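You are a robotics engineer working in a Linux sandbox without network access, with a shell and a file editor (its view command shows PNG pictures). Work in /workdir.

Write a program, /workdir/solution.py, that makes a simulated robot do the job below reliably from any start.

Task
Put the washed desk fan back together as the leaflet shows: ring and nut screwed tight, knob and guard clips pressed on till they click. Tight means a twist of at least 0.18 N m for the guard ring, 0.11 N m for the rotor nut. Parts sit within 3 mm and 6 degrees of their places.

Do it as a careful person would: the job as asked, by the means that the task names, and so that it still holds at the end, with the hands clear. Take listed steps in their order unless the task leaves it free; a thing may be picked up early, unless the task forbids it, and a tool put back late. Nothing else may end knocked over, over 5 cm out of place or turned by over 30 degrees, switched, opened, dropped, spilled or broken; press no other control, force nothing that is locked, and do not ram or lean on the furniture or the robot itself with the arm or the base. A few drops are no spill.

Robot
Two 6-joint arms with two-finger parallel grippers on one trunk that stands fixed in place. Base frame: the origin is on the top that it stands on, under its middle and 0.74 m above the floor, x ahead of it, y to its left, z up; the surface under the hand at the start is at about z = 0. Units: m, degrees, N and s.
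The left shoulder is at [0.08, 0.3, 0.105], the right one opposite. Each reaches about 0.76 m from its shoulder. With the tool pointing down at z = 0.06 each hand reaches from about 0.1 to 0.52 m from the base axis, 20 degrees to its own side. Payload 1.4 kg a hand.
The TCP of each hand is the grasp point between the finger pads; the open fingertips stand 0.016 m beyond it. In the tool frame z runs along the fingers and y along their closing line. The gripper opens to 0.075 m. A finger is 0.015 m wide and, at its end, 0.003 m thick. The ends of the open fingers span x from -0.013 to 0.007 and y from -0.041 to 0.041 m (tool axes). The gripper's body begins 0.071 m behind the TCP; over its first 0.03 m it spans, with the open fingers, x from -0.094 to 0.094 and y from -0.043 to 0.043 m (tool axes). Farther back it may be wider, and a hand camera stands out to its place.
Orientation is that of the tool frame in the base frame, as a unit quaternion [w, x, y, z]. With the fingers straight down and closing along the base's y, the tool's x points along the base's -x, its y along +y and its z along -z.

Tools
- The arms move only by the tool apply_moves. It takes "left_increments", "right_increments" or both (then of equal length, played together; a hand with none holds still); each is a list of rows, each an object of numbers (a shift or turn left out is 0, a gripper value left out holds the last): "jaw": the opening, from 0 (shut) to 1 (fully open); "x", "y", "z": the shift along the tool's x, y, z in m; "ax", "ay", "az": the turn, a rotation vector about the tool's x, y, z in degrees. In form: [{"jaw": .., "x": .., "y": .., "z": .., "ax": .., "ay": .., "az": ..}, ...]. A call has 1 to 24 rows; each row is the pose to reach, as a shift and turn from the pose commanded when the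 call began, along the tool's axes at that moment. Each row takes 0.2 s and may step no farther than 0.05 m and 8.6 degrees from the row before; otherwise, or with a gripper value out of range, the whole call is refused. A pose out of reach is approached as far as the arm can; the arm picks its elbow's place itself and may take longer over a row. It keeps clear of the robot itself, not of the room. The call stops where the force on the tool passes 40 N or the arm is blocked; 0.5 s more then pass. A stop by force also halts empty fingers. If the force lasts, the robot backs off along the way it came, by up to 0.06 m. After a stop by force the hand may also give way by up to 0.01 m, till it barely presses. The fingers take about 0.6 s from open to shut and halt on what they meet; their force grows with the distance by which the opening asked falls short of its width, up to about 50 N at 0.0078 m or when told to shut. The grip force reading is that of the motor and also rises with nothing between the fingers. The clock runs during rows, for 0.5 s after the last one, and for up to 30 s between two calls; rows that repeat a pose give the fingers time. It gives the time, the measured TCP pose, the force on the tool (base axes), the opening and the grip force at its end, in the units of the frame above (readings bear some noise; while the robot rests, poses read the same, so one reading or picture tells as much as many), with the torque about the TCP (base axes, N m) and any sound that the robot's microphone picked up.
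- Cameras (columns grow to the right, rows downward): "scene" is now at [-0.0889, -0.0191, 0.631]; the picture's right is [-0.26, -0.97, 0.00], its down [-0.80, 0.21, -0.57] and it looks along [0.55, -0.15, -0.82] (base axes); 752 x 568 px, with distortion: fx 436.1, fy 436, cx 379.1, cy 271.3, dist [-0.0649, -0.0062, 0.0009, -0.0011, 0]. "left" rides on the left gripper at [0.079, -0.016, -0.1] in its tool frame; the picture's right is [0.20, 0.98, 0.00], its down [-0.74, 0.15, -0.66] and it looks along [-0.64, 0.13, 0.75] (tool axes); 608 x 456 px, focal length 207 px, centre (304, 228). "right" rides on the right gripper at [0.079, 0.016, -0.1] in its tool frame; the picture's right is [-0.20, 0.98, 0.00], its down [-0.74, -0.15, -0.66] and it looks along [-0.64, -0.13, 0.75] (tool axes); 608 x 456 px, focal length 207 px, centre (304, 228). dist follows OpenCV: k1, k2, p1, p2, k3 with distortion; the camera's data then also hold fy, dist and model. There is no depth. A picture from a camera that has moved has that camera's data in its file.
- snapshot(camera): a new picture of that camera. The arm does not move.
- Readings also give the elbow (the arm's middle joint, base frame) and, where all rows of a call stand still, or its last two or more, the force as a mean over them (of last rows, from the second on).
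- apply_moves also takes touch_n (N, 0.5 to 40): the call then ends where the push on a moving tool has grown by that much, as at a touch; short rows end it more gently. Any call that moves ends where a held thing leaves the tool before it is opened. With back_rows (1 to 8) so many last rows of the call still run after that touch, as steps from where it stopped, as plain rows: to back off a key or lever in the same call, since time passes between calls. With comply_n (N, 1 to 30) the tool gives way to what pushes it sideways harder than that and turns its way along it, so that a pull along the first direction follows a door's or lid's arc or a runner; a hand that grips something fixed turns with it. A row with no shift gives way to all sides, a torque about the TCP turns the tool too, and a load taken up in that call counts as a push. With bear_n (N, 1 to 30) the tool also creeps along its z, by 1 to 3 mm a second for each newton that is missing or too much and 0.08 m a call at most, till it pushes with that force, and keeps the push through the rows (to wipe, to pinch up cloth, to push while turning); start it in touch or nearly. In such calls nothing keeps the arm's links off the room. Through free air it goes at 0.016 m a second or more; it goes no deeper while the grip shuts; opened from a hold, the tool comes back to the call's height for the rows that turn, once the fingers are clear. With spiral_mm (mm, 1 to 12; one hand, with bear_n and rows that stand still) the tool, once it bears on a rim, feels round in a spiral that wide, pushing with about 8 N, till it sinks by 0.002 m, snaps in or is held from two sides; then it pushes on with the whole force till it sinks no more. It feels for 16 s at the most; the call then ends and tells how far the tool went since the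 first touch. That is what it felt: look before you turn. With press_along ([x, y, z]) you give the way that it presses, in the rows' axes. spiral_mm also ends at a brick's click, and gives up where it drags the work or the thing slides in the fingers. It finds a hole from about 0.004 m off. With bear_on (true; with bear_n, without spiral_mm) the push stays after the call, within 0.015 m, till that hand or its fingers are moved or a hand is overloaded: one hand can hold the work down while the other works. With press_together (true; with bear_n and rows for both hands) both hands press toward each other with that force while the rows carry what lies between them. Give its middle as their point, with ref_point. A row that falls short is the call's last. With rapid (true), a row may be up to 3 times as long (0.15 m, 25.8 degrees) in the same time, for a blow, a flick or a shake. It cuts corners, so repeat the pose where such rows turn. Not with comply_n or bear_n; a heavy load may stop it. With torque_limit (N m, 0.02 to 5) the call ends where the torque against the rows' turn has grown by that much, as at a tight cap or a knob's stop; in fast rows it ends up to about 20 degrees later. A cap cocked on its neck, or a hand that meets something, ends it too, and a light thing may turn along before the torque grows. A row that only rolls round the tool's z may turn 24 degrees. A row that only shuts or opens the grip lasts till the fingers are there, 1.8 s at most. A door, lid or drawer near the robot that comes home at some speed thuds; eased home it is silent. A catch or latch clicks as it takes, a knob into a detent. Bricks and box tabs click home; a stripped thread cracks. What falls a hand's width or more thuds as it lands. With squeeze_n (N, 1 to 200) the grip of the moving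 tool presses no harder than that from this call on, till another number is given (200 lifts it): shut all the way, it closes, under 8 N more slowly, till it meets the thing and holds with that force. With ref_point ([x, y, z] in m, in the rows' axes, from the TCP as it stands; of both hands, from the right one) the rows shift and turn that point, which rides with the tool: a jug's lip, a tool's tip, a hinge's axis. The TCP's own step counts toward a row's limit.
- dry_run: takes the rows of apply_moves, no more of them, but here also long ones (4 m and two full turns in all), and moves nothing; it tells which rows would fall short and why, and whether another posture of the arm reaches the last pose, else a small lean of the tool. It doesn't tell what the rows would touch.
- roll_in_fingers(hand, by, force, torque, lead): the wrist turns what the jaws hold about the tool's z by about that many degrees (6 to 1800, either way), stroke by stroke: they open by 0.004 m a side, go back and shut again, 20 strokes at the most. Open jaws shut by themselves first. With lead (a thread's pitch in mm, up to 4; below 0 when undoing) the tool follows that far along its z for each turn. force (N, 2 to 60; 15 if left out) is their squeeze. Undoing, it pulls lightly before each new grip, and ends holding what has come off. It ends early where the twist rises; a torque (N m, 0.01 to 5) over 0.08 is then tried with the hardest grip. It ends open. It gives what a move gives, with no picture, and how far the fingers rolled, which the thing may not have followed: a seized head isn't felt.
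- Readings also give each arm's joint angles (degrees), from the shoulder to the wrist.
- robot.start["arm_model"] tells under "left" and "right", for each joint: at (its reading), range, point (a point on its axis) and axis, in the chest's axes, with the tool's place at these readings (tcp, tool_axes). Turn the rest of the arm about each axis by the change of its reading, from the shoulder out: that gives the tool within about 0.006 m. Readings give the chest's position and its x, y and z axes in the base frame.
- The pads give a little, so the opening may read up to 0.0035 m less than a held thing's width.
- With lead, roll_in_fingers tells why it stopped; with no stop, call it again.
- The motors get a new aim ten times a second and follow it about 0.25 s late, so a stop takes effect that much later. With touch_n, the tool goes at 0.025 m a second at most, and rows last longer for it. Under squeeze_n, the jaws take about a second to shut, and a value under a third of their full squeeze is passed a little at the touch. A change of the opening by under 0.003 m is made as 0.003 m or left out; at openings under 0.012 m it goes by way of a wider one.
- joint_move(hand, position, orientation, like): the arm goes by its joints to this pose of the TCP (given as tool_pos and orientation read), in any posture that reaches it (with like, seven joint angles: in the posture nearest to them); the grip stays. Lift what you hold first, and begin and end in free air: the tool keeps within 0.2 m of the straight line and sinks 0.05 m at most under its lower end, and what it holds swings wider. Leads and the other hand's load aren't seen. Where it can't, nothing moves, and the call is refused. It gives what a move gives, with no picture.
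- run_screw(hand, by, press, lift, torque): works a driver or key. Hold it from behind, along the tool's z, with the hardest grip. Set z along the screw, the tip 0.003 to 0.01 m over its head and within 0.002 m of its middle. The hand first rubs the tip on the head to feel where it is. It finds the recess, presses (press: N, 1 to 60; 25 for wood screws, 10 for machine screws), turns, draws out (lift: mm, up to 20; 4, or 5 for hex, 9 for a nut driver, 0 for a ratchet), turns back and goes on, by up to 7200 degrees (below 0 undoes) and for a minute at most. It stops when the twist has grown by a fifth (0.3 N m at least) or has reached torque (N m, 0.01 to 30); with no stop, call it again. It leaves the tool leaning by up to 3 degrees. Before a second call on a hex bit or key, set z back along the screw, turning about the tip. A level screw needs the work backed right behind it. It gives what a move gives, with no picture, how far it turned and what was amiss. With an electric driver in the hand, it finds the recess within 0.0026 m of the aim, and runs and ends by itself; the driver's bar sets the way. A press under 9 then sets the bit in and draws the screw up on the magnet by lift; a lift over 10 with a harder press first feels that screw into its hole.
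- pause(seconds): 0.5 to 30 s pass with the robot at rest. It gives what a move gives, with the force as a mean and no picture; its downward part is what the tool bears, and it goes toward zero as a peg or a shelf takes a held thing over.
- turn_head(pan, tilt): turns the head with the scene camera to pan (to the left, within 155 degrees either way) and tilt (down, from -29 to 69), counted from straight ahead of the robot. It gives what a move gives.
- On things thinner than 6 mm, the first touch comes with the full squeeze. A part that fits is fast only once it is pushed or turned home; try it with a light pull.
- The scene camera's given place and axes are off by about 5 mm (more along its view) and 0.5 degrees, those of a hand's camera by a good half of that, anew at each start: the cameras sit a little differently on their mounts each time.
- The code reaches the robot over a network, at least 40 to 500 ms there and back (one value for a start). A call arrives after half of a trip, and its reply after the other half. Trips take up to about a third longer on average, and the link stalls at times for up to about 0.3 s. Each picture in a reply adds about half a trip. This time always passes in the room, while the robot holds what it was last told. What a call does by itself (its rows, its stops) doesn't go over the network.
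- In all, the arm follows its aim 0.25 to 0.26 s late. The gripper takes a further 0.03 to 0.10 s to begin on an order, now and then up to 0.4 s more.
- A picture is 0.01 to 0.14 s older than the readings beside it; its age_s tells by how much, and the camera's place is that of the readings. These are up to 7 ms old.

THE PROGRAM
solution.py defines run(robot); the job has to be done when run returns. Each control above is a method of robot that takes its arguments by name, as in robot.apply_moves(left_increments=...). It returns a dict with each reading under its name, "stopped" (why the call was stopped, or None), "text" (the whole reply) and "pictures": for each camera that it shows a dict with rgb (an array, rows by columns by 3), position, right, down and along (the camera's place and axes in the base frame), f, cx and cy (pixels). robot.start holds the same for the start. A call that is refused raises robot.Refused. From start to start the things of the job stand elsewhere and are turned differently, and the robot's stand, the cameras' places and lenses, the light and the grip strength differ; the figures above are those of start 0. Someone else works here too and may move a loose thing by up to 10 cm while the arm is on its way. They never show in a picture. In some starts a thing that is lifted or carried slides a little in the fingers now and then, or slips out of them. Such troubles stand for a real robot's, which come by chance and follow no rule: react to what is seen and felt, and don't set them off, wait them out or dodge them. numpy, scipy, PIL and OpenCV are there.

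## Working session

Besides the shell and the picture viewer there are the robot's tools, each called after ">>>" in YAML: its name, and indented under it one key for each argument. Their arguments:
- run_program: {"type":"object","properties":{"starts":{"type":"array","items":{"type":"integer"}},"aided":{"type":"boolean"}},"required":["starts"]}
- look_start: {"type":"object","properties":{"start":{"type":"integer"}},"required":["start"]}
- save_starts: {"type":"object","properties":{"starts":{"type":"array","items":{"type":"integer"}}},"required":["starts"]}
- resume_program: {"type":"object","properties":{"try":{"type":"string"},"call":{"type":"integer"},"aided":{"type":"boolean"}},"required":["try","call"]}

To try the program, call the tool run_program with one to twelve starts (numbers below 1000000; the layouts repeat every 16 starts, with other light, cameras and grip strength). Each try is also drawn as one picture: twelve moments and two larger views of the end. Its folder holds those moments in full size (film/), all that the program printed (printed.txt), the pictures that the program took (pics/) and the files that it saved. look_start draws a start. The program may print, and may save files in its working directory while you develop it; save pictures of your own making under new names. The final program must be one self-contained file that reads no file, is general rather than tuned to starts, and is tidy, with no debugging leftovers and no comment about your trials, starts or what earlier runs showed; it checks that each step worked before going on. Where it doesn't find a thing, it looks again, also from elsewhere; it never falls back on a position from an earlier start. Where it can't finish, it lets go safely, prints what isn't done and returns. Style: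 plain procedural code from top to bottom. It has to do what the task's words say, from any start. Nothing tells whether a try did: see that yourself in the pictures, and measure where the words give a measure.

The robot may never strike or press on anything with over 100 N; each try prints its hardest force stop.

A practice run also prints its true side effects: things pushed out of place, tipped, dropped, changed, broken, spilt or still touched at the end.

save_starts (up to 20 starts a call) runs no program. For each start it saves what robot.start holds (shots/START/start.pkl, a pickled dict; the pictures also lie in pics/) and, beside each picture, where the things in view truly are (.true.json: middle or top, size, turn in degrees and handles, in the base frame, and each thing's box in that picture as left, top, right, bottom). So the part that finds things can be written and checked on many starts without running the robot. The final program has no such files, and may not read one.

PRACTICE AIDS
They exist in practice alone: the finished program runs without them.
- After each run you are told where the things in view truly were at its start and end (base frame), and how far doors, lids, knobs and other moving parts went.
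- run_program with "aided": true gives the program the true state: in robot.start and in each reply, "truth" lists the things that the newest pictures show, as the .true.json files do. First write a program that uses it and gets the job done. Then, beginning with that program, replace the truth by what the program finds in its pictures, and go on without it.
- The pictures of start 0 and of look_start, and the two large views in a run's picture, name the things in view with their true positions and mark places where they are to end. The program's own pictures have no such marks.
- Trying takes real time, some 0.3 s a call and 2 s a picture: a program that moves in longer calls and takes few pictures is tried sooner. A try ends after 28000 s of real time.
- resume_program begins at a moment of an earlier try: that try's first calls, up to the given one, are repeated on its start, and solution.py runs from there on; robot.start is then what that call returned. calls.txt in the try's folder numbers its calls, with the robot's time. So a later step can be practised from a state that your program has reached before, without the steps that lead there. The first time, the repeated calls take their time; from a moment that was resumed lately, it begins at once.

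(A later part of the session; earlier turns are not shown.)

```bash
cd /workdir && cat src/h_handling.py
```

```text
# -------------------------------------------------------------- close looks

def height_of(item):
    return item['shape']['posts'][:, 3].max()


def middle_of(item):
    return apply(item['pose'], UP * height_of(item) / 2)


def close_views(hand, point, distance):
    """Up to three views of a point from near by, from different sides."""
    views, side = [], bearing(hand, point)
    for turns in ((-0.8, -1.2, -0.5), (0.8, 1.2, 0.5), (0.,)):
        choices = [posture(hand, point, side + turn, 0.3, (0.2 * distance + aside, 0, distance + farther))
                   for farther in (0, 0.04) for turn in turns for aside in (-0.012, 0.03)]
        if travel(hand, next((q for q in choices if roomy(hand, q)), None)):
            views.append(look(hand))
    return views


def resting_poses(item):
    """How a small part may rest where it is: upright, on its head, or on its side in any direction."""
    half, radius = height_of(item) / 2, item['shape']['posts'][0, 2]
    x, y, _ = middle_of(item)
    turns = [(0, 0, half), (math.pi, 0, half)] + [(math.pi / 2, k * math.pi / 4, radius) for k in range(8)]
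    return [upright((x, y, floor_height((x, y)) + z), yaw) @ pose(rotation=rot([0, lean, 0])) @ pose(-half * UP)
            for lean, yaw, z in turns]


def hole_below(views, item):
    """Above zero where the ends that are seen agree with a dark hole in the part's underside, below where not."""
    evidence = 0.
    for view in views:
        grey = view['rgb'].astype(np.float32).mean(2)
        for z, sign in ((0, -1), (height_of(item) / MM, 1)):
            sight = apply(inv(item['pose']), view['pose'][:3, 3])
            facing = sign * sight[2] / norm(sight)
            middle, face = (sample(grey, project(view, apply(item['pose'], dots(r, z, 12)))[None]) for r in (1.2, 5.2))
            if facing > 0.3:
                evidence += sign * facing * (np.percentile(middle, 25) / np.median(face) - 0.75)
    return evidence


def examine(hand, item):
    """Looks at a part from near by, to learn its exact pose and which way up it is."""
    large = item['shape']['folds'] > 0
    views = close_views(hand, apply(item['pose'], UP * 0.7 * height_of(item)), 0.12 if large else 0.085)
    need(len(views) > 1, f"cannot look at the {item['kind']}")
    guesses = []
    for place in [item['pose']] if large else resting_poses(item):
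        lean = 0.3 if item['kind'] == 'body' else 2.
        guess = dict(item, pose=place, doubt=np.array([5 * MM, 5 * MM, 2.5 * MM, lean * DEG, lean * DEG, (4 if large else 15) * DEG]))
        guess['frame'] = pose(middle_of(guess))
        fit(views, [search(views, guess, others_of(item))], others_of(item))
        evidence = 0. if large or item['kind'] == 'ring' else np.clip(hole_below(views, guess), -0.15, 0.15)
        guesses.append((guess['fits'] + evidence + 0.05 * (lean_of(place) < 0.5), -len(guesses), guess))
    best = max(guesses)[2]
    item.update(pose=best['pose'], fits=best['fits'], guesses=guesses, views=views)
    if item['fits'] < (0.3 if large else 0.45):
        NOW['mistaken'].append((item['kind'], item['pose'][:3, 3]))
        need(False, f"the {item['kind']} is not where it was seen")


def find_fan(views, sways=None):
    """Refines the fan's pose by these views; returns them, refined too."""
    fan = part('body')
    fan['doubt'] = np.array([3 * MM, 3 * MM, 2 * MM, 0.3 * DEG, 0.3 * DEG, 3 * DEG])
    views = fit(views, [search(views, fan, others_of(fan))], others_of(fan), sways=sways)
    need(fan['fits'] > 0.25, 'the fan is not where it was')
    return views


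def watch(hand, sights):
    """Brings this hand's camera to see these points, across the other camera's line of sight."""
    other, camera, point = other_hand(hand), ARM[hand]['camera'], sights.mean(0)
    solids = [(t['pose'], s) for t in others_of(ARM[other]['load']) for s in t['shape']['solids'] if s['radius'] > 0.02]
    solids += [(tool_now(other), s) for s in gripper_solids(finger_gap(other))]
    own = [(np.eye(4), s) for s in gripper_solids(finger_gap(hand))]
    (posts, worker), balls = surroundings(hand), hand_balls(hand, finger_gap(hand))
    room = posts, np.vstack([worker] + [worker - [0, 0, drop, 0] for drop in (0.03, 0.06)])
    first = math.atan2(*(point - apply(tool_now(other), ARM[other]['camera'][:3, 3]))[1::-1])
    draws = np.random.default_rng(0).uniform([-1.3, 0.1, 0.17, -0.8, 0.], [1.3, 0.9, 0.42, 0.8, 1.3], (2500, 5))
    draws[:, 0] += bearing(hand, point)
    costs = 4 * draws[:, 2] - np.abs(np.sin(draws[:, 0] - first)) + 0.7 * np.abs(draws[:, 1] - 0.35) + 0.15 * np.abs(draws[:, 3])
    found = []
    for cost, (azimuth, elevation, distance, aside, tilt) in zip(np.sort(costs), draws[np.argsort(costs)]):
        eye = point - distance * rot(UP * azimuth) @ [math.cos(elevation), 0, -math.sin(elevation)]
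        axes = hand_axes(azimuth + aside, tilt)
        tool = pose(eye - axes @ camera[:3, 3], axes)
        local = apply(inv(tool @ camera), point)
        if (np.any(np.abs(local[:2]) > local[2] * np.array([1., 0.75]))
                or not unhidden(camera[:3, 3], apply(inv(tool), point + 0.02 * BALL[::3]), own, np.zeros(9)).all()
                or clearance(np.c_[apply(tool, balls[:, :3]), balls[:, 3]], *room) < 0.025):
            continue
        q = motor_angles(hand, tool)
        if margin(hand, q) > 3 * DEG and clearance(arm_balls(hand, q, balls), *room) > 0.025:
            found.append((cost - 2 * unhidden(eye, sights, solids, np.zeros(len(sights))).mean(), len(found), q))
        if len(found) == 60:
            break
    return any(travel(hand, q) for _, _, q in sorted(found)[:5])


# ------------------------------------------------------------------- grips

PINCH = np.array([0, 0, 0.010])    # the middle of the fingertips' pads, in the tool frame
GRIPS = {    # how far from the axis the part is taken, how low the fingertips go, its width there, the opening for it
    'body': (0, 110, 26, 50), 'knob': (0, 3.5, 26, 42), 'rear guard': (87.7, 35, 6, 24), 'ring': (0, 2.5, 43.4, 60),
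    'rotor': (0, 21.5, 36, 52), 'nut': (0, 3.5, 28, 44), 'front guard': (0, 35.5, 44, 62), 'clip': (0, 3, 14.2, 28)}
HEADINGS = np.arange(0, 360, 10)


def opening_for(item):
    return GRIPS[item['kind']][3] * MM


def pinch_at(point, lowest, heading, tilt):
    """The tool's pose with the pads over this point and the fingertips' lower corners this high above it."""
    axes = hand_axes(heading, tilt)
    return pose(point + UP * (lowest + 6 * MM * (math.cos(tilt) + abs(math.sin(tilt)))) - axes @ PINCH, axes)


def grip_on(kind, heading, tilt):
    """The tool's pose in the part's frame. An off-centre grip closes along the radius."""
    radius, lowest = np.array(GRIPS[kind][:2]) * MM
    return pinch_at(radius * hand_axes(heading, tilt)[:, 1], lowest, heading, tilt)


def heading_of(tool):
    return math.atan2(-tool[0, 1], tool[1, 1])


def room_at(hand, item, place):
    """The surroundings for handling the part at this place, without what it stands on and what goes into it."""
    posts, others = surroundings(hand, [item])
    within = np.linalg.norm(posts[:, :2] - place[:2, 3], axis=1) + posts[:, 2] < GRIPS[item['kind']][2] * MM / 2 + MM
    return posts[~within & (posts[:, 3] > place[2, 3] + 4.5 * MM)], others


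def ease(hand, item, tool, lift, room):
    """How easily the hand works at this pose and above it: 1 at best; below zero, not at all."""
    aside = abs(wrap(heading_of(tool) - bearing(hand, tool[:3, 3])))
    low = motor_angles(hand, tool) if aside < 105 * DEG else None
    high = motor_angles(hand, raised(tool, lift), low) if margin(hand, low) > 2 * DEG else None
    if margin(hand, high) < 2 * DEG:
        return -1.
    free = min(clearance(arm_balls(hand, q, hand_balls(hand, opening_for(item))), *room, floor=-1.) for q in (low, high))
    return min(free / 0.012, margin(hand, low) / (10 * DEG), margin(hand, high) / (6 * DEG), 1.) * (1 - 0.07 * aside)


def choose(hand, item, goals, lift):
    """The easiest way to take the part to one of the goals: its merit, the grip, and the goal, turned as need be."""
    kind, period = item['kind'], 360 // (item['shape']['folds'] or len(HEADINGS))
    headings = HEADINGS[np.abs(wrap(HEADINGS, 90)) <= 20] if GRIPS[kind][0] else HEADINGS
    rooms = [room_at(hand, item, place) for place in [item['pose'], *goals]]
    best = -1., None, None
    for tilt in sorted(range(0, 41, 4), key=lambda t: abs(t - 15)):
        if best[0] > 0.95 - 0.004 * abs(tilt - 15):
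            break
        grips = [grip_on(kind, a * DEG, tilt * DEG) for a in headings]
        picks = np.array([ease(hand, item, item['pose'] @ g, 0.04, rooms[0]) for g in grips])
        for goal, room in zip(goals, rooms[1:]) if picks.max() > 0 else ():
            puts = np.array([ease(hand, item, goal @ g, lift, room) for g in grips])
            merits = np.where((headings[:, None] - headings) % period == 0,
                              0.8 * np.minimum(picks[:, None], puts) + 0.1 * (picks[:, None] + puts), -1.)
            i, k = np.unravel_index(merits.argmax(), merits.shape)
            merit = merits[i, k] * (1.1 - 0.4 * reach(hand, goal[:3, 3]) - 0.004 * abs(tilt - 15))
            if min(picks[i], puts[k]) > 0 and merit > best[0]:
                best = merit, grips[i], goal @ upright((0, 0, 0), (headings[k] - headings[i]) * DEG)
    return best


# ---------------------------------------------------------------- handling

def holds(hand, item):
    return abs(finger_gap(hand) - (GRIPS[item['kind']][2] - 1.4) * MM) < 2.8 * MM


def carried(hand):
    """The part in this hand, with its pose brought up to date."""
    item = ARM[hand]['load']
    need(holds(hand, item), f"the {item['kind']} has left the fingers")
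    item['pose'] = tool_now(hand) @ item['grip']
    return item


def rise(hand, height):
    for share in (1., 0.7, 0.4):
        if line(hand, raised(tool_now(hand), share * height)) is not None:
            return glide(hand, raised(tool_now(hand), share * height), learn=False)


def take(hand, item, grip):
    """Looks once more from just above the part, then shuts the fingers on it."""
    kind = item['kind']
    set_jaw(hand, opening_for(item))
    need(travel(hand, motor_angles(hand, raised(item['pose'] @ grip, 0.035))), f'no way to the {kind}')
    seen = item['fits']
    item['doubt'] = np.array([2 * MM, 2 * MM, 0.5 * MM, 0.3 * DEG, 0.3 * DEG, 1 * DEG])
    fit([look(hand)], [item], others_of(item))
    need(item['fits'] > 0.45 * seen, f'the {kind} has been moved')
    tool = item['pose'] @ grip
    need(glide(hand, raised(tool, 0.003)) and settle(hand, tool, PINCH, 0.8 * MM, 0.8 * MM, tries=5) is not None,
         f'no way down to the {kind}')
    set_jaw(hand, 0.)
    need(holds(hand, item), f'missed the {kind}')
    item.update(home=item['pose'], grip=inv(tool_now(hand)) @ item['pose'])
    item['grip'][1, 3] -= apply(item['grip'] @ grip, PINCH)[1]
    ARM[hand]['load'] = item


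def see_load(hand, views, fan=None, sways=(RIGID, LOOSE)):
    """Finds how the part sits in the fingers, searching more widely where it has slid. The fan is fitted along with it."""
    item, results = carried(hand), []
    hinged = GRIPS[item['kind']][0] > 0
    for wide in (1., 2.5):
        doubt = np.array([2 * MM * wide, 0.4 * MM, 2 * MM * wide, (3 if hinged else 0.5) * DEG, 2.5 * DEG * wide, (2 if hinged else 0.5) * DEG])
        things = [dict(item, frame=tool_now(hand) @ pose(PINCH), doubt=doubt)] + ([dict(fan)] if fan else [])
        rest = others_of(item, fan)
        if wide > 1 or hinged and not fan:
            search(views[:1], things[0], rest + things[1:])
        fit(views, things, rest, spans=(4, 3, 2.2, 1.5, 1, 0.7), sways=sways)
        results.append((things[0]['fits'] - 0.05 * wide, wide, things))
        if things[0]['fits'] > 0.55:
            break
    for old, new in zip((item, fan), max(results)[2]):
        old.update(pose=new['pose'], fits=new['fits'], seen=new['seen'])
    need(item['fits'] > 0.25, f"cannot make out the {item['kind']} in the fingers")
    item['grip'] = inv(tool_now(hand)) @ item['pose']


def pick_up(hand, item, grip):
    take(hand, item, grip)
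    need(rise(hand, 0.04), f"cannot lift the {item['kind']}")
    see_load(hand, [look(hand)])


def let_go(hand):
    item = carried(hand)
    drive(hand, [ARM[hand]['q']] * 2)
    set_jaw(hand, opening_for(item))
    ARM[hand]['load'] = None
    rise(hand, 0.06)


def lowest_point(hand, tool):
    """The height of the lowest point of the load or the fingertips."""
    item = ARM[hand]['load']
    points = np.vstack([apply(item['grip'], s['points']) for s in item['shape']['solids']] + [[(x, 0, 0.016) for x in (-0.007, 0.007)]])
    return apply(tool, points)[:, 2].min()


def put_down(hand, tool):
    """Sets the load on the table, with the tool straight above or below this pose."""
    item = carried(hand)
    tool = raised(tool, floor_height((tool @ item['grip'])[:3, 3]) - lowest_point(hand, tool))
    need(travel(hand, motor_angles(hand, raised(tool, 0.03))) and glide(hand, raised(tool, 0.005)), f"no way to put the {item['kind']} down")
    settle(hand, raised(tool, 0.003), PINCH, 2 * MM, 1 * MM, 2 * DEG, tries=3)
    dip(hand, PINCH, 0.003)
    let_go(hand)


def free_places(item):
    """Points on wood or tray where there is room for the part and the fingers, the roomiest first."""
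    points, radius = GRID[::7, ::7].reshape(-1, 3), np.linalg.norm(item['shape']['edges'][:, 0, :2], axis=1).max()
    posts = np.vstack([posts_of(others_of(item)), FLOOR['heaps']])
    room = (np.linalg.norm(points[:, None, :2] - posts[:, :2], axis=2) - posts[:, 2]).min(1) - radius
    flat = np.maximum(depth_in('wood', points), depth_in('tray', points)) - radius
    inner = (points[:, 0] > 0.15) & (points[:, 0] < FLOOR['back'] - 0.06) & (np.abs(points[:, 1]) < min(FLOOR['side'].values()) - 0.14)
    merit = np.minimum(room - 0.03, 2 * flat - 0.04) * inner
    return [p + UP * floor_height(p) for p in points[np.argsort(-merit)[:(merit > 0).sum()]]]


def turn_over(hand, item):
    """Tips a small part that lies on its side or head toward upright; where it lies awkwardly, lays it in line with the arm."""
    axis, floor = item['pose'][:3, 2], middle_of(item) * [1, 1, 0]
    floor[2] = min(apply(item['pose'], s['points'])[:, 2].min() for s in item['shape']['solids'])
    along = math.atan2(axis[1], axis[0])
    lying = axis[2] > -0.7
    tips = [(-26, 42), (-22, 42), (-18, 42)]
    if lying:
        moves = [(along + math.pi, a, b) for a, b in tips] + [(along, b, a) for a, b in tips]
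        moves += [(along + turn, tilt, min(tilt, 24)) for tilt in (10, 22, 34) for turn in (0, math.pi)]
    else:
        moves = [(bearing(hand, floor) + turn, a, b) for a, b in ((42, -26), (-26, 42)) for turn in (0, 0.6, -0.6, 1.2, -1.2)]
    places = [p for p in free_places(item) if 0.21 < reach(hand, p) < 0.28][:12]
    room = surroundings(hand, [item])
    for heading, first, second in moves:
        tool = pinch_at(floor, 2 * MM, heading, first * DEG)
        if ease(hand, item, tool, 0.04, room) > 0.25:
            for place in places:
                end = pinch_at(place, 3 * MM, bearing(hand, place), second * DEG)
                if ease(hand, item, end, 0.03, room) > 0.25:
                    pick_up(hand, item, inv(item['pose']) @ tool)
                    put_down(hand, end)
                    item['pose'] = upright(place)
                    return
    need(False, f"cannot turn the {item['kind']} over")


def hand_across(hand, item):
    """Moves a part to where both hands get at it easily."""
    places = sorted(free_places(item)[:60], key=lambda p: max(reach(h, p) for h in HANDS))
    for place in places[:30:5]:
        merit, grip, goal = choose(hand, item, [upright(place)], 0.03)
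        if merit > 0:
            pick_up(hand, item, grip)
            put_down(hand, goal @ inv(item['grip']))
            item['pose'] = goal
            return
    need(False, f"cannot get at the {item['kind']}")


def fetch(kind, goals, lift):
    """Picks up a part of this kind so that it can go to one of the goals. Returns the hand and that goal."""
    loose = [t for t in WORLD if t['kind'] == kind]
    need(loose, f'no {kind} is found')
    item = min(loose, key=lambda t: min(reach(h, t['pose'][:3, 3]) for h in HANDS) - 0.5 * t['merit'])
    for _ in range(6):
        near = min(HANDS, key=lambda h: reach(h, item['pose'][:3, 3]))
        need(park(other_hand(near)), 'the other arm is in the way')
        examine(near, item)
        if lean_of(item['pose']) > 0.5:
            turn_over(near, item)
            continue
        hand, (merit, grip, goal) = near, choose(near, item, goals, lift)
        if merit < 0.3 and park(near):
            hand, (merit, grip, goal) = max([(hand, (merit, grip, goal)), (other_hand(near), choose(other_hand(near), item, goals, lift))],
                                            key=lambda plan: plan[1][0])
        if merit > 0.05:
            pick_up(hand, item, grip)
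            return hand, goal
        hand_across(near, item)
    need(False, f'cannot get a good grip on the {kind}')
```

```bash
cd /workdir && cat src/i_assembly.py src/j_main.py
```

```text
# ---------------------------------------------------------------- assembly

SEATS = {    # above the table: where the part ends, where it rests when just put on, the tops of what it passes over
    'knob': (22, 22, [32]), 'rear guard': (105, 105, [168, 121, 108.7]), 'ring': (109, 115, [168, 121]),
    'rotor': (126, 126, [168]), 'nut': (156, 164, [168]), 'front guard': (153, 153, [167]), 'clip': (157, 157, [167])}
THREADS = {'ring': (3 * MM, 0.18), 'nut': (1.25 * MM, 0.11)}    # the pitch, and the twist that counts as tight
TAPS = np.array([(-0.6, 0), (-2, 0), (1, 0), (-0.6, 1.6), (-0.6, -1.6), (-3.2, 0), (2.2, 0), (-0.6, 3), (-0.6, -3)]) * MM


def work_spot(fan):
    """A pose of the body on bare wood, clear of the loose parts and within easy reach of both hands."""
    posts = posts_of(others_of(fan))[1:]
    outline, best = at_height(base_outline(0)[::4], 0), (math.inf, fan['pose'])
    spots = [upright((x, y, 0), yaw_of(fan['pose']) + turn * DEG)
             for x in np.arange(0.22, 0.33, 0.01) for y in np.arange(-0.2, 0.2, 0.01) for turn in (0, -10, 10, -20, 20)]
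    for spot in [fan['pose']] + spots:
        base = apply(spot, outline)
        beside = (np.linalg.norm(base[:, None, :2] - posts[:, :2], axis=2) - posts[:, 2]).min(initial=1.)
        under = (np.linalg.norm(spot[:2, 3] - posts[:, :2], axis=1) - posts[:, 2]).min(initial=1.)
        cost = (max(reach(hand, spot[:3, 3]) for hand in HANDS) + 0.8 * max(0., 0.26 - spot[0, 3])
                + 20 * max(0., 0.014 - depth_in('wood', base).min()) + 5 * max(0., 0.035 - beside) + 1.5 * max(0., 0.16 - under)
                + 5 * max(0., 0.1 - np.linalg.norm(base[:, :2], axis=1).min())
                + 0.06 * abs(wrap(yaw_of(spot) - yaw_of(fan['pose']))) + 0.02 * (spot is not fan['pose']))
        best = min(best, (cost, spot), key=lambda pair: pair[0])
    return best[1]


def place_body():
    """Carries the body by its collar, just above the table, to where both hands reach all of the fan."""
    fan = part('body')
    need(fan is not None, 'the body is not found')
    hand = min(HANDS, key=lambda h: reach(h, fan['pose'][:3, 3]))
    examine(hand, fan)
    fan['pose'] = upright(fan['pose'][:3, 3] * [1, 1, 0], yaw_of(fan['pose']))
    spot = work_spot(fan)
    if spot is fan['pose']:
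        return
    merit, grip, _ = choose(hand, fan, [spot], 0.035)
    need(merit > 0, 'the body is out of reach')
    take(hand, fan, grip)
    weight = np.array([0, 0, 8., 0, 0, 0])
    for goal, stride in ((raised(tool_now(hand), 0.032), 0.008), (raised(spot @ grip, 0.032), 0.012), (raised(spot @ grip, -0.002), 0.005)):
        corners = line(hand, goal)
        need(corners is not None, 'no way for the body')
        path = paced(hand, corners, stride)
        shares = np.minimum(1, np.linspace(3, 0, len(path))) if stride == 0.005 else np.ones(len(path))
        need(drive(hand, path, [share * weight for share in shares]), 'the body met something')
        carried(hand)
    let_go(hand)
    fan['pose'] = upright(fan['pose'][:3, 3] * [1, 1, 0], yaw_of(fan['pose']))
    examine(hand, fan)


def seats_for(kind):
    """The free places for this kind of part, in the body's frame."""
    height = SEATS[kind][0] * MM
    turn = upright((0, 0, 0), sum(yaw_of(t['seat']) for t in FITTED if t['kind'] == 'rear guard'))
    if kind == 'clip':
        seats = [turn @ pose((*pin * MM, height)) for pin in PINS]
        return [s for s in seats if all(norm(s[:3, 3] - t['seat'][:3, 3]) > 0.02 for t in FITTED)]
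    return [pose((*KNOB_PIN * MM, height))] if kind == 'knob' else [turn @ pose(UP * height)]


def at_level(place, height):
    return raised(place, height - place[2, 3])


def measure(hand, eyes):
    """The held part's pose in the body's frame, as these cameras see it."""
    fan = part('body')
    fan['doubt'] = np.array([3 * MM, 3 * MM, 2 * MM, 0.3 * DEG, 0.3 * DEG, 1 * DEG])
    see_load(hand, [look(eye) for eye in eyes], fan)
    need(fan['fits'] > 0.25, 'the fan is not where it was')
    return inv(fan['pose']) @ ARM[hand]['load']['pose']


def tool_for(hand, place):
    """The tool's pose that has the held part at this place in the body's frame; a round part keeps its turn."""
    item, goal = carried(hand), part('body')['pose'] @ place
    step = gap(item['pose'], goal)
    if not item['shape']['folds']:
        step[3:] = np.cross(item['pose'][:3, 2], goal[:3, 2])
    return nudged(item['pose'], step) @ inv(item['grip'])


def line_up(hand, eyes, place, across):
    """Brings the held part, by sight, to where a dip of 5 mm takes it to this place in the body's frame."""
    item = ARM[hand]['load']
    turn = (0.6 if 'guard' in item['kind'] else 1.5) * DEG
    for count in range(5):
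        now, origin = measure(hand, eyes), item['grip'][:3, 3]
        above = now[2, 3] - place[2, 3]
        miss = (part('body')['pose'] @ now)[:3, 3] + above * dip_way(hand, origin)[0] - (part('body')['pose'] @ place)[:3, 3]
        tool = tool_for(hand, place)
        askew = norm(gap(tool_now(hand), tool)[3:])
        if 1.5 * MM < above < 8 * MM and norm(miss[:2]) < across * (1 + 0.3 * count) and askew < turn + 1.2 * DEG:
            break
        if above > 0.012 or norm(miss[:2]) > 0.008:
            need(glide(hand, raised(tool, 0.007)), f"cannot bring the {item['kind']} over its place")
        settle(hand, tool, origin, 0.6 * across, 2 * MM, turn, hover=0.005, tries=4)


def press(hand, first, last):
    """Pushes the held part down along its axis, with a force that goes from the first value to the last."""
    lever = carried(hand)['pose'][:3, 3] - tool_now(hand)[:3, 3]
    pushes = [force * np.concatenate([-UP, np.cross(lever, -UP)]) for force in (*np.linspace(first, last, 3)[1:], last)]
    return drive(hand, [ARM[hand]['q']] * 3, pushes)


def insert(hand, seat):
    """Takes the held part over its place and down, with the other hand's camera watching from the side."""
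    item, fan = carried(hand), part('body')
    kind = item['kind']
    rest, gates = SEATS[kind][1] * MM, np.array(SEATS[kind][2]) * MM
    over = fan['pose'] @ at_level(seat, gates[0] + 0.016)
    need(travel(hand, motor_angles(hand, over @ inv(item['grip']))), f'no way over the place of the {kind}')
    radius = min(GRIPS[kind][2] / 2, 14) if kind != 'front guard' else 90
    sights = apply(fan['pose'] @ at_level(seat, gates[-1]), np.vstack([dots(radius, 0, 4), dots(radius, 18, 6)]))
    eyes = [hand] + [other_hand(hand)] * watch(other_hand(hand), sights)
    for gate in gates[:-1]:
        line_up(hand, eyes, at_level(seat, gate), 2.5 * MM if gate == gates[0] else 1 * MM)
    for tap in TAPS:
        aside = rot(UP * (heading_of(tool_now(hand)) - yaw_of(fan['pose'])))[:, :2] @ (tap * (kind != 'rear guard' or 0.4))
        line_up(hand, eyes, pose(aside) @ at_level(seat, gates[-1]), 0.8 * MM)
        hover = ARM[hand]['q']
        dip(hand, item['grip'][:3, 3], carried(hand)['pose'][2, 3] - fan['pose'][2, 3] - gates[-1] + 0.008)
        now = measure(hand, eyes)
        if now[2, 3] > gates[-1] - 2 * MM and norm((now - seat)[:2, 3]) < 2 * MM:
            press(hand, 3, 8)
            now = measure(hand, eyes)
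        if now[2, 3] < gates[-1] - 2 * MM:
            break
        drive(hand, paced(hand, [ARM[hand]['q'], hover], 0.005))
    need(now[2, 3] < gates[-1] - 2 * MM, f'the {kind} does not go on')
    if now[2, 3] > rest + 2.5 * MM:
        glide(hand, tool_for(hand, at_level(seat, rest - 0.002)), 0.006, learn=False)
    return eyes


def press_home(hand):
    """Presses harder and harder till the part clicks."""
    force = 3
    while not any(sound in NOW['heard'] for sound in ('snap', 'click')):
        need(force < 34 and press(hand, force, force + 3), f"the {ARM[hand]['load']['kind']} does not click")
        force += 3
    press(hand, force, 0)


def inspect(views, item, height):
    """Checks that a part sits level at this height on the fan, and notes how it is turned."""
    fan = part('body')
    item['pose'] = fan['pose'] @ at_level(item['seat'], height)
    views = find_fan(views, [RIGID, LOOSE])
    item['pose'] = fan['pose'] @ at_level(item['seat'], height)
    item['doubt'] = np.array([0.7 * MM, 0.7 * MM, 2.5 * MM, 1.5 * DEG, 1.5 * DEG, 2 * DEG])
    fit(views, [item], others_of(item), sways=[RIGID] * 2)
    now = item['now'] = inv(fan['pose']) @ item['pose']
    need(item['fits'] > 0.25 and abs(now[2, 3] - height) < 3 * MM and lean_of(now) < 4 * DEG, f"the {item['kind']} does not sit right")
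    if item['kind'] in ('rear guard', 'rotor'):
        item['seat'] = upright(item['seat'][:3, 3], yaw_of(now))


def widest_stroke(hand, item):
    """The most that this hand can turn the part in one go, the heading it starts from, and the tool's tilt."""
    place = part('body')['pose'] @ item['seat']
    room, best = room_at(hand, item, place), (0., 0., 0.)
    for tilt in np.radians(range(12, 41, 4)):
        run = 0
        for heading in bearing(hand, place[:3, 3]) + np.radians(range(-65, 66, 5)):
            easy = ease(hand, item, pose(place[:3, 3]) @ grip_on(item['kind'], heading, tilt), 0.045, room) > 0.3
            run = run + 1 if easy else 0
            if (run - 1) * 5 * DEG - tilt > best[0] - best[2] or run > 1 and not best[0]:
                best = (run - 1) * 5 * DEG, heading, tilt
    return best


def swing(hand, tools, **options):
    """Takes the tool through these poses, which lie close together."""
    corners = [ARM[hand]['q']]
    for tool in tools:
        corners.append(motor_angles(hand, tool, corners[-1]))
        need(margin(hand, corners[-1]) > 0, 'the turn is out of reach')
    return drive(hand, paced(hand, corners, 0.03) if len(tools) > 1 else corners[1:] * 2, **options)


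def twist(hand):
    """The torque against a clockwise turn, with the joints' friction in it."""
    return NOW['reply'][hand + '_wrist_torque'][2]


def screw(item):
    """Screws a part down clockwise, stroke by stroke. Near its seat it creeps on till the twist is well above tight."""
    kind, fan = item['kind'], part('body')
    pitch, tight = THREADS[kind]
    seat, rest = np.array(SEATS[kind][:2]) * MM
    whole = 2 * math.pi * math.ceil((rest - seat) / pitch - 0.5)
    need(all([park(hand) for hand in HANDS]), 'an arm is in the way')
    (stroke, first, tilt), hand = max((widest_stroke(hand, item), hand) for hand in HANDS)
    need(stroke > 15 * DEG, f'no room to turn the {kind}')

    def grip(heading, turned):
        height = rest - (rest - seat) * min(1., turned / whole) + MM
        return pose(apply(fan['pose'], UP * height)) @ grip_on(kind, heading, tilt)

    def arc(start, end, turned, rate):
        return [grip(h, turned + rate * (start - h)) for h in np.linspace(start, end, 3 + int(abs(end - start) / (8 * DEG)))[1:]]

    heading = first - stroke / 2
    set_jaw(hand, opening_for(item))
    need(travel(hand, motor_angles(hand, raised(grip(heading, item['turned']), 0.045))), f'no way to the {kind}')
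    find_fan([look(hand)], [RIGID])
    need(glide(hand, raised(grip(heading, item['turned']), 0.002)), f'no way down to the {kind}')
    free, firm, stopped = [0.05], 0, False
    while item['turned'] < 1.5 * whole + math.pi:
        need(swing(hand, arc(heading, first, item['turned'], 0), learn=True), f'the fingers caught on the {kind}')
        settle(hand, grip(first, item['turned']), PINCH, 1 * MM, 1 * MM, 2 * DEG, tries=2)
        set_jaw(hand, 0.)
        need(holds(hand, item), f'missed the {kind}')
        heading, before = first, item['turned'] + heading_of(tool_now(hand))
        while heading > first - stroke + 1e-6 or firm:
            to_go = whole - item['turned']
            creep = stopped or firm or -25 * DEG < to_go < 14 * DEG
            step = 1.5 * DEG if creep else min(heading - first + stroke, to_go - 12 * DEG if to_go > 0 else math.pi)
            tools = arc(heading, heading - step, item['turned'], 1)
            if not (swing(hand, tools[-1:]) if creep else swing(hand, tools, torque_limit=tight + 0.05)):
                stopped, step = True, wrap(heading - heading_of(tool_now(hand)))
            heading -= step
            item['turned'] = before - heading - wrap(heading_of(tool_now(hand)) - heading)
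            item['twist'] = twist(hand) - np.median(free)
            firm = firm + 1 if item['twist'] > 0.11 else 0
            free += [twist(hand)] * (not firm)
            if item['twist'] > 1.1 * tight + 0.08 or firm > 5:
                break
        drive(hand, [ARM[hand]['q']] * 2)
        set_jaw(hand, opening_for(item))
        if firm:
            break
        stopped = False
    rise(hand, 0.06)
    need(firm and item['twist'] > tight + 0.03, f'the {kind} does not get tight')
    inspect([look(hand)], item, seat)


def mount(kind):
    """Fetches a part, puts it on the fan, makes it fast and checks it."""
    fan = part('body')
    need(fan is not None, 'the fan is not found')
    fan['pose'] = upright(fan['pose'][:3, 3] * [1, 1, 0], yaw_of(fan['pose']))
    item = next((t for t in WORLD if t['kind'] == kind and 'turned' in t), None)
    if item is None:
        seat, _, gates = SEATS[kind]
        hand, goal = fetch(kind, [fan['pose'] @ s for s in seats_for(kind)], (gates[0] - seat + 20) * MM)
        item, NOW['heard'] = carried(hand), ''
        item['seat'] = inv(fan['pose']) @ goal
        eyes = insert(hand, item['seat'])
        if kind in ('knob', 'clip'):
            press_home(hand)
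        let_go(hand)
        inspect([look(eye) for eye in eyes], item, SEATS[kind][1] * MM)
        item['turned'] = 0.
    if kind in THREADS:
        screw(item)
    WORLD[:] = others_of(item)
    FITTED.append(item)
    fan['shape'] = fan_shape()


# ---------------------------------------------------------------- start-up

CALIBRATION = [    # bearing inward, radius, height, heading off the bearing, tilt
    (0, .28, .27, 0, 30), (0, .42, .26, 35, 35), (-10, .33, .32, 45, 50), (20, .45, .30, 0, 55),
    (20, .30, .25, -45, 35), (40, .42, .27, -40, 40), (40, .27, .31, -10, 45), (10, .25, .26, 25, 25)]


def swing_to(hand, q):
    drive(hand, paced(hand, [ARM[hand]['q'], q], 0.035), learn=True)


def calibrate_robot():
    """Shows each hand's camera the room from many postures, high above the parts."""
    for hand in HANDS:
        here = tool_now(hand)[:3, 3]
        side = bearing(hand, here)
        swing_to(hand, posture(hand, around(hand, side, min(reach(hand, here), 0.42), 0.25), side, 0.3))
    views = []
    for extra in (0, 7):
        for hand, inward in zip(HANDS, (-DEG, DEG)):
            for angle, radius, height, heading, tilt in CALIBRATION:
                place = around(hand, inward * (angle + extra), radius, height)
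                swing_to(hand, posture(hand, place, inward * (angle + heading + extra), (tilt + extra) * DEG))
                views.append(look(hand))
            swing_to(hand, parked(hand))
        for pan in (35, -35, 0):
            call('turn_head', pan=pan + extra, tilt=58)
            views.append(look('scene'))
        fitting = calibrate(views)
        if all(sum(n > 30 for v, n in zip(views, fitting) if v['name'] == hand) >= 6 for hand in HANDS):
            break
    return [v for v, n in zip(views, fitting) if n > 40]


def level_stand(views):
    """Sets the robot's frame level with the table, by the large parts that stand on it."""
    pairs = []
    for item in filter(None, map(part, ('body', 'rear guard', 'front guard'))):
        centre = raised(item['pose'], 0.03)[:3, 3]
        seeing = [v for v in views if inside(v, project(v, centre), 30) and apply(inv(v['pose']), centre)[2] > 0.05]
        seeing = sorted(seeing, key=lambda v: norm(centre - v['pose'][:3, 3]) / v['f'][0])[:6]
        seen = thing(item['kind'], item['pose'], 6 * MM, 5 * MM, 1.5 * DEG, 4 * DEG)
        fit(seeing, [search(seeing[:3], seen)], sways=[(0.2 * MM, 0.03 * DEG)] * len(seeing))
        if seen['fits'] > 0.3:
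            pairs.append((item, seen['pose']))
    if pairs:
        STAND['pose'] = pose((0, 0, 0), rot(np.cross(np.median([t[:3, 2] for _, t in pairs], 0), UP)))
        STAND['pose'][2, 3] = np.median([item['pose'][2, 3] - (STAND['pose'] @ t)[2, 3] for item, t in pairs])


def start_up(robot):
    NOW.update(robot=robot, heard='', mistaken=[])
    for hand in HANDS:
        set_up_arm(hand, robot.start)
    take_readings(robot.start)
    views = calibrate_robot()
    find_parts([v for k, v in enumerate(views) if k % 2 or v['name'] == 'scene'], 0.6)
    level_stand(views)
    survey()


# --------------------------------------------------------------------- job

STEPS = ['knob', 'rear guard', 'ring', 'rotor', 'nut', 'front guard', 'clip', 'clip', 'clip', 'clip']


def empty_hands():
    """Puts back what a hand holds, and takes both hands out of the way."""
    for hand in HANDS:
        item = ARM[hand]['load']
        if item is not None and holds(hand, item):
            rise(hand, 0.07)
            put_down(hand, item['home'] @ inv(item['grip']))
        ARM[hand]['load'] = None
        if finger_gap(hand) < 0.02 or item is not None:
            set_jaw(hand, max(0.04, finger_gap(hand) + 0.015))
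    for hand in HANDS:
        if not park(hand):
            rise(hand, 0.06)
    return all([park(hand) for hand in HANDS])


def attempt(step, *arguments):
    """Does a step; after a setback it clears the hands, looks round and tries again."""
    for count in range(5):
        try:
            if count:
                empty_hands()
                survey()
            step(*arguments)
            return True
        except (RuntimeError, NOW['robot'].Refused) as trouble:
            print(f'Setback: {trouble}.')
    return False


def run(robot):
    start_up(robot)
    done = attempt(place_body) and all(attempt(mount, kind) for kind in STEPS)
    attempt(empty_hands)
    print('The fan is put together.' if done else 'Not done: ' + ', '.join(STEPS[len(FITTED):]) + '.')
```

```bash
cd /workdir && cat dev/devlib.py dev/sv.py dev/see.py dev/mont.py dev/t_sv.py; cat solution.py; wc -l dev/exp.py; ls runs | tail -30; ls runs/034*
```

```text
# development glue: loads src/*.py into one namespace and logs all calls
import glob, pickle, time, os, sys
for _f in sorted(glob.glob('/workdir/src/*.py')):
    exec(compile(open(_f).read(), _f, 'exec'), globals())
np.set_printoptions(precision=2, suppress=True, linewidth=170)
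LOG = []
class Logged:
    def __init__(s, robot): s._r = robot; s.start = robot.start; s.Refused = robot.Refused; LOG.clear(); LOG.append(('start', robot.start, None))
    def __getattr__(s, n):
        def f(**kw):
            r = getattr(s._r, n)(**kw); LOG.append((n, r, kw)); return r
        return f
def begin(robot):
    NOW['robot'] = Logged(robot)
    for h in HANDS: set_up_arm(h, robot.start)
    take_readings(robot.start)
def save(): pickle.dump(LOG, open('log.pkl', 'wb'))
def truth(name, r=None):
    if r is None: r = [x[1] for x in LOG if 'truth' in x[1]][-1]
    return [x for x in r['truth'] if x['name'] == name]
def replay(run):
    """Views of a logged run, by call number."""
    L = pickle.load(open(f'/workdir/runs/{run}/log.pkl', 'rb')); V = {}
    for h in HANDS: set_up_arm(h, L[0][1])
    STAND.update(pose=np.eye(4),head=np.eye(4))
    for i, (n, r, kw) in enumerate(L):
        if 'left_tool_pos' in r: take_readings(r)
        if n == 'snapshot': V[i] = make_view(kw['camera'], r['pictures'][kw['camera']]); V[i]['i'] = i
    return L, V
NAMES={'desk fan body':'body','rear guard':'rear guard','fan rotor':'rotor','front guard':'front guard','speed knob':'knob','guard ring':'ring','rotor nut':'nut','guard clip':'clip'}
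def true_pose(t):
    y=t['yaw']*DEG; p=np.array(t['centre']); p[2]=t['foot_top_z'][0]
    if t['name']=='desk fan body': y-=math.pi/2; p[:2]-=0.034*np.array([math.cos(y),math.sin(y)])
    return upright(p,y)
BASE_CALLS=[0]; SHOTS=[]
def ncall(): return BASE_CALLS[0]+len(LOG)-1
def checkpoint(name):
    pickle.dump((ARM,STAND,WORLD,{k:v for k,v in NOW.items() if k!='robot'},ncall()),open('ck_%s.pkl'%name,'wb'))
    print('CK',name,'call',ncall(),'t=%.1f'%NOW['reply']['clock'])
def restore(robot,run,name):
    a,h,w,n,c=pickle.load(open(f'/workdir/runs/{run}/ck_{name}.pkl','rb'))
    ARM.update(a); STAND.update(h); WORLD[:]=w; NOW.update(n); BASE_CALLS[0]=c
    for t in WORLD:
        t['shape']=SHAPES[t['kind']]
        if t['kind']=='body':
            for kind,rel in NOW.get('seated',[]): t['shape']=joined(t['shape'],SHAPES[kind],rel)
    if robot is not None: NOW['robot']=Logged(robot)
_look=look
def look(name):
    v=_look(name); v['i']=ncall(); SHOTS.append({k:x for k,x in v.items()}); return v
def save():
    pickle.dump([(n,{k:v for k,v in r.items() if k!='pictures'},kw) for n,r,kw in LOG], open('log.pkl','wb'))
    pickle.dump((ARM,STAND,SHOTS,DRAWN),open('shots.pkl','wb'))
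DRAWN=[]
def show(view,things,others=(),tag=''):
    DRAWN.append(({k:v for k,v in view.items() if isinstance(k,str) and k not in('smooth','marks','looks','matches')},[dict(t) for t in things],[dict(t) for t in others],tag))
def ps(t): return '(%.1f %.1f %.1f | %.1f %.1f %.1f)'%(*t[:3,3]*1000,-t[1,2]/DEG,t[0,2]/DEG,yaw_of(t)/DEG)
def tell(*kinds):
    r=call('snapshot',camera='scene')
    print('  truth:','; '.join('%s %s tilt %s'%(NAMES[t['name']],ps(true_pose(t)),t.get('tilt')) for t in r.get('truth',[]) if NAMES.get(t['name']) in kinds))
def lag(h): return (ARM[h]['aim']-ARM[h]['q']-ARM[h]['sag'])/DEG
def sound():
    t=NOW['reply']['text']; return ' '.join(l for l in t.replace('. ','.\n').split('\n') if any(k in l.lower() for k in('sound','click','thud','crack','stop','reach','left the','hear')))
def calib_all():
    views=[]
    for h in HANDS:
        p=tool_now(h)[:3,3]; q=posture(h,around(h,bearing(h,p),min(reach(h,p),0.42),0.25),bearing(h,p),0.3)
        drive(h,paced(h,[ARM[h]['q'],q],0.035))
    for h, s in (('left', -1), ('right', 1)):
        for az, r, z, yaw, tilt in ((0, .28, .27, 0, 30), (0, .42, .26, 35, 35), (-10, .33, .32, 45, 50), (20, .45, .30, 0, 55), (20, .30, .25, -45, 35), (40, .42, .27, -40, 40), (40, .27, .31, -10, 45), (10, .25, .26, 25, 25),(-75,.2,.26,0,30)):
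            q=posture(h, around(h, s * az * DEG, r, z), s*(az+yaw) * DEG, tilt * DEG)
            drive(h,paced(h,[ARM[h]['q'],q],0.035),learn=True)
            if az>-70: views.append(look(h))
    for pan in (35, -35, 0):
        call('turn_head', pan=pan, tilt=58); views.append(look('scene'))
    n=calibrate(views); print(n.astype(int))
    T=[]
    for x in LOG[-6:]:
        for t in x[1].get('truth', []):
            if t['name'] in NAMES and not any(u['name']==t['name'] and norm(np.array(u['centre'])-t['centre'])<0.005 for u in T): T.append(t)
    WORLD[:]=[thing(NAMES[t['name']],true_pose(t),across=5*MM,up=3*MM) for t in T]
    big=[]
    for t in WORLD:
        if t['kind'] in ('body','rear guard','front guard'):
            c=apply(t['pose'],[0,0,0.03])
            use=[v for v,k in zip(views,n) if k>40 and inside(v,project(v,c),30) and apply(inv(v['pose']),c)[2]>0.05]
            use=sorted(use,key=lambda v:norm(c-v['pose'][:3,3])/v['f'][0])[:6]
            it=thing(t['kind'],t['pose'],6*MM,5*MM,1.5*DEG,3*DEG); search(use[:3],it); fit(use,[it],sways=[(0.2*MM,0.03*DEG)]*len(use)); big.append((it,t))
    STAND['pose']=pose((0,0,0),rot(np.cross(np.mean([it['pose'][:3,2] for it,t in big],0),UP)))
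    dz=[t['pose'][2,3]-apply(STAND['pose'],it['pose'][:3,3])[2] for it,t in big]; STAND['pose'][2,3]=np.mean(dz)
    print('stand',ps(STAND['pose']),np.array(dz)*1e3,[gap(t['pose'],STAND['pose']@it['pose'])[:2]*1e3 for it,t in big])
    NOW['back']=max(0.5,max(p[0]+p[2] for p in posts_of(WORLD))+0.015)
    SHOTS.clear()
def refit(views,items,tag='',across=4*MM,up=3*MM,lean=0.5*DEG,turn=3*DEG,srch=True):
    for t in items:
        t['doubt']=np.array([across,across,up,lean,lean,turn])
        if srch: search(views,t,others_of(t))
    vs=fit(views,items,others_of(*items))
    for v in vs: show(v,items,others_of(*items),tag)
    print(' fit',tag,'d%d'%(len(DRAWN)-1),'; '.join('%s %s f%.2f n%d'%(t['kind'],ps(t['pose']),t['fits'],t['seen']) for t in items))
    return vs
def wrench(h):
    return np.linalg.solve(jacobian(h,ARM[h]['q']).T,(ARM[h]['aim']-ARM[h]['q']-ARM[h]['sag'])*STIFF)
import sys; sys.path.insert(0,'/workdir/dev')
from devlib import *
import mont
def load_survey(n):
    a,s,now,views,cnt,T=pickle.load(open(sorted(glob.glob(f'/workdir/runs/*_start{n}/survey.pkl'))[-1],'rb'))
    ARM.update(a); STAND.update(s); NOW.update(now); WORLD.clear(); return views,cnt,T
if __name__=='__main__':
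    ims=[]
    for n in range(96,112):
        V,c,T=load_survey(n); ims.append(mont.lab(cv2.resize(V[-1]['rgb'],(470,355),interpolation=cv2.INTER_AREA),str(n)))
    mont.mont(ims,4,'a')
# see.py RUN out cols [size] items...   item: d<k> = drawn overlay k, r<k> = raw crop of drawn k, or call number of a shot
import sys; sys.path.insert(0,'/workdir/dev')
from devlib import *
import mont
def overlay(view, things, others=(), size=500, pad=14, span=3, box=None, marks=True):
    S=blockers(view,list(things)+list(others)); TR=[traces(view,t,S) for t in things]; TR=[t for t in TR if len(t['points'])]
    if not TR: return cv2.resize(view['rgb'][::-1,::-1],(size,size*3//4))
    P=np.vstack([t['pixels'] for t in TR]); lo,hi=P.min(0)-pad,P.max(0)+pad; c=(lo+hi)/2; w=max((hi-lo).max(),70)
    if box is not None: c=project(view,box[0]); w=box[1]
    s=size/w; M=np.array([[s,0,size/2-c[0]*s],[0,s,size/2-c[1]*s]])
    if view['name']!='scene': M=np.array([[-s,0,size/2+c[0]*s],[0,-s,size/2+c[1]*s]])
    im=cv2.warpAffine(view['rgb'],M,(size,size),flags=cv2.INTER_CUBIC)
    for t in TR if marks else []:
        off,cl=find_edges(view,t,span)
        for p,n,o,c_ in zip(t['pixels'],t['normals'],off,cl):
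            a=M@[*p,1]; b=M@[*(p+n*o),1]
            if c_>0.15: cv2.line(im,tuple((a*16).astype(int)),tuple((b*16).astype(int)),(255,0,255),1,cv2.LINE_AA,4)
            cv2.circle(im,tuple((a*16).astype(int)),18,(0,0,255) if c_>0.15 else (255,0,0),-1,cv2.LINE_AA,4)
    return im
def load(run):
    a,h,S,D=pickle.load(open(glob.glob(f'/workdir/runs/{run}*/shots.pkl')[0],'rb')); ARM.update(a); STAND.update(h); return {v['i']:v for v in S},D
if __name__=='__main__':
    S,D=load(sys.argv[1]); size=int(sys.argv[3]); ims=[]
    for a in sys.argv[4:]:
        if a[0] in 'dr':
            v,t,o,tag=D[int(a[1:])]; ims.append(mont.lab(overlay(v,t,o,size,marks=a[0]=='d'),f"{a} #{v['i']} {tag}"))
        else:
            k,*c=a.split(','); v=S[int(k)]; im=v['rgb'] if v['name']=='scene' else v['rgb'][::-1,::-1]
            if c: im=mont.crop(np.ascontiguousarray(im),int(c[0]),int(c[1]),int(c[2]),int(c[2]),size/int(c[2]))
            else: im=cv2.resize(im,(size,size*3//4),interpolation=cv2.INTER_AREA)
            ims.append(mont.lab(im,k))
    mont.mont(ims,int(sys.argv[2]),'a')
import sys, pickle, numpy as np, cv2
from PIL import Image
def load(run): return pickle.load(open(f'/workdir/runs/{run}/log.pkl','rb'))
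def pic(L,i):
    p=L[i][1]['pictures']; return list(p.values())[0]
def mont(ims, cols, out):
    h=max(i.shape[0] for i in ims); w=max(i.shape[1] for i in ims)
    rows=(len(ims)+cols-1)//cols
    A=np.zeros((rows*h,cols*w,3),np.uint8)
    for k,i in enumerate(ims): A[k//cols*h:k//cols*h+i.shape[0],k%cols*w:k%cols*w+i.shape[1]]=i
    Image.fromarray(A).save('/workdir/v/'+out+'.png')
def lab(im,t):
    im=np.ascontiguousarray(im); cv2.putText(im,str(t),(4,16),0,0.55,(255,255,0),2); return im
def crop(im,cx,cy,w,h,s):
    M=np.array([[s,0,-(cx-w/2+.5)*s+s-.5],[0,s,-(cy-h/2+.5)*s+s-.5]],float)
    return cv2.warpAffine(im,M,(int(w*s),int(h*s)),flags=cv2.INTER_CUBIC)
if __name__=='__main__':
    L=load(sys.argv[1]); idx=[int(a) for a in sys.argv[4:]]
    mont([lab(pic(L,i)['rgb'][::-1,::-1] if pic(L,i)['rgb'].shape[0]<500 else pic(L,i)['rgb'].copy(),i) for i in idx],int(sys.argv[3]),sys.argv[2])
import sys; sys.path.insert(0,'dev')
from sv import *
for n in (map(int,sys.argv[1:]) if sys.argv[1:] else (112,113,114,115,116,122,126,127)):
    V,cal,T=load_survey(n); t0=time.time(); NOW['mistaken']=[]; FITTED.clear()
    quick=[V[k] for k in (1,3,6,8,12)]
    find_parts(quick); pairs=level_stand(cal)
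    for v in V: v['pose']=STAND['pose']@v['pose']
    print(n,len(V),len(cal),'stand',ps(STAND['pose']),[(round(lean_of(STAND['pose']@t)/DEG,1), round((STAND['pose']@t)[2,3]*1e3,1)) for i,t in pairs])
    for views in (quick,V):
        WORLD.clear(); find_parts(views); out=[]
        for it in WORLD:
            kind=it['kind']; m=it['merit']
            tt=[true_pose(t) for t in T if NAMES.get(t['name'])==kind]
            tp=min(tt,key=lambda p:norm(p[:2,3]-it['pose'][:2,3])); d=norm(tp[:2,3]-it['pose'][:2,3])*1e3; f=SHAPES[kind]['folds']
            out.append('%s %.2f %.0f%s'%(kind[:2],m,d,'' if abs(tp[2,3]-it['pose'][2,3])<0.0035 else '!z'))
        print('   %.0fs'%(time.time()-t0),'|'.join(out), 'next %.2f'%spot_part(views,'clip')[1])
import sys
sys.path.insert(0, '/workdir/dev')
from devlib import *
def run(robot):
    a,s,now,views,cal,T=pickle.load(open('/workdir/runs/032_start116/survey.pkl','rb'))
    ARM.update(a); STAND.update(s); NOW.update(now); NOW['robot']=Logged(robot); take_readings(robot.start)
    h='right'; ARM[h]['aim']=ARM[h]['q']; a=-80*DEG
    print(travel(h, posture(h, around(h, a, 0.2, 0.24), a, 0.2)), NOW['reply']['stopped'], [l for l in NOW['reply']['text'].split('\n') if 'left_' not in l])
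    look(h); call('turn_head',pan=-70,tilt=45); look('scene')
136 dev/exp.py
026_start3
027_start3
028_start3
029_start3
030_start100
030_start101
030_start102
030_start103
030_start96
030_start97
030_start98
030_start99
031_start104
031_start105
031_start106
031_start107
031_start108
031_start109
031_start110
031_start111
032_start112
032_start113
032_start114
032_start115
032_start116
032_start122
032_start126
032_start127
033_start115
034_start116
calls.txt
film
film.png
pics
printed.txt
solution.py
```

```bash
cd /workdir && ls runs/034_start116/pics runs/033_start115/pics | head -30; cat runs/034_start116/calls.txt | head; cat runs/034_start116/solution.py | head -3; df -h /workdir | tail -1; du -sh runs; ls runs/029_start3 runs/029_start3/pics | head -40; cat runs/029_start3/pics/*.json | head -c 900
```

```text
runs/033_start115/pics:
102_left.json
102_left.png
104_left.json
104_left.png
107_left.json
107_left.png
110_left.json
110_left.png
112_left.json
112_left.png
114_left.json
114_left.png
117_left.json
117_left.png
119_left.json
119_left.png
121_left.json
121_left.png
124_left.json
124_left.png
126_left.json
126_left.png
128_left.json
128_left.png
131_left.json
131_left.png
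133_left.json
133_left.png

1 2.5 s apply_moves
2 5.0 s apply_moves
3 7.2 s apply_moves
4 7.4 s snapshot
5 10.3 s apply_moves
6 10.5 s snapshot
7 13.1 s apply_moves
8 13.3 s snapshot
9 16.7 s apply_moves
10 16.9 s snapshot
import sys
sys.path.insert(0, '/workdir/dev')
from devlib import *
/dev/vda        252G  3.8G   78G   5% /
1.9G	runs
runs/029_start3:
calls.txt
ck_clip_hover.pkl
ck_front_on.pkl
film
film.png
log.pkl
pics
printed.txt
shots.pkl
solution.py

runs/029_start3/pics:
695_left.json
695_left.png
696_right.json
696_right.png
697_left.json
697_left.png
701_scene.json
701_scene.png
704_scene.json
704_scene.png
709_right.json
709_right.png
711_right.json
711_right.png
714_right.json
714_right.png
725_right.json
725_right.png
726_left.json
726_left.png
728_right.json
728_right.png
729_left.json
729_left.png
731_right.json
731_right.png
732_left.json
{"position": [0.1432, 0.1438, 0.2629], "right": [0.0394, 0.9831, -0.1786], "down": [0.0935, 0.1744, 0.9802], "along": [0.9948, -0.0553, -0.0851], "f": 207.4, "cx": 304.0, "cy": 228.0, "age_s": 0.097}{"position": [0.2114, -0.1204, 0.2753], "right": [-0.8335, 0.5403, 0.1146], "down": [0.292, 0.2549, 0.9218], "along": [0.4689, 0.8019, -0.3703], "f": 207.4, "cx": 304.0, "cy": 228.0, "age_s": 0.098}{"position": [0.1432, 0.1438, 0.2629], "right": [0.0394, 0.9831, -0.1786], "down": [0.0936, 0.1744, 0.9802], "along": [0.9948, -0.0553, -0.0851], "f": 207.4, "cx": 304.0, "cy": 228.0, "age_s": 0.113}{"position": [-0.0892, 0.0001, 0.6279], "right": [0.0014, -1.0, 0.0], "down": [-0.848, -0.0012, -0.53], "along": [0.53, 0.0007, -0.848], "f": 428.3, "cx": 379.1, "cy": 271.3, "fy": 428.2, "dist": [-0.0649, -0.0062, 0.0009, -0.0011, 0], "model": "radial", "age_s": 0.104}{"position": [-0.0892, 0.0001, 0.6
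```

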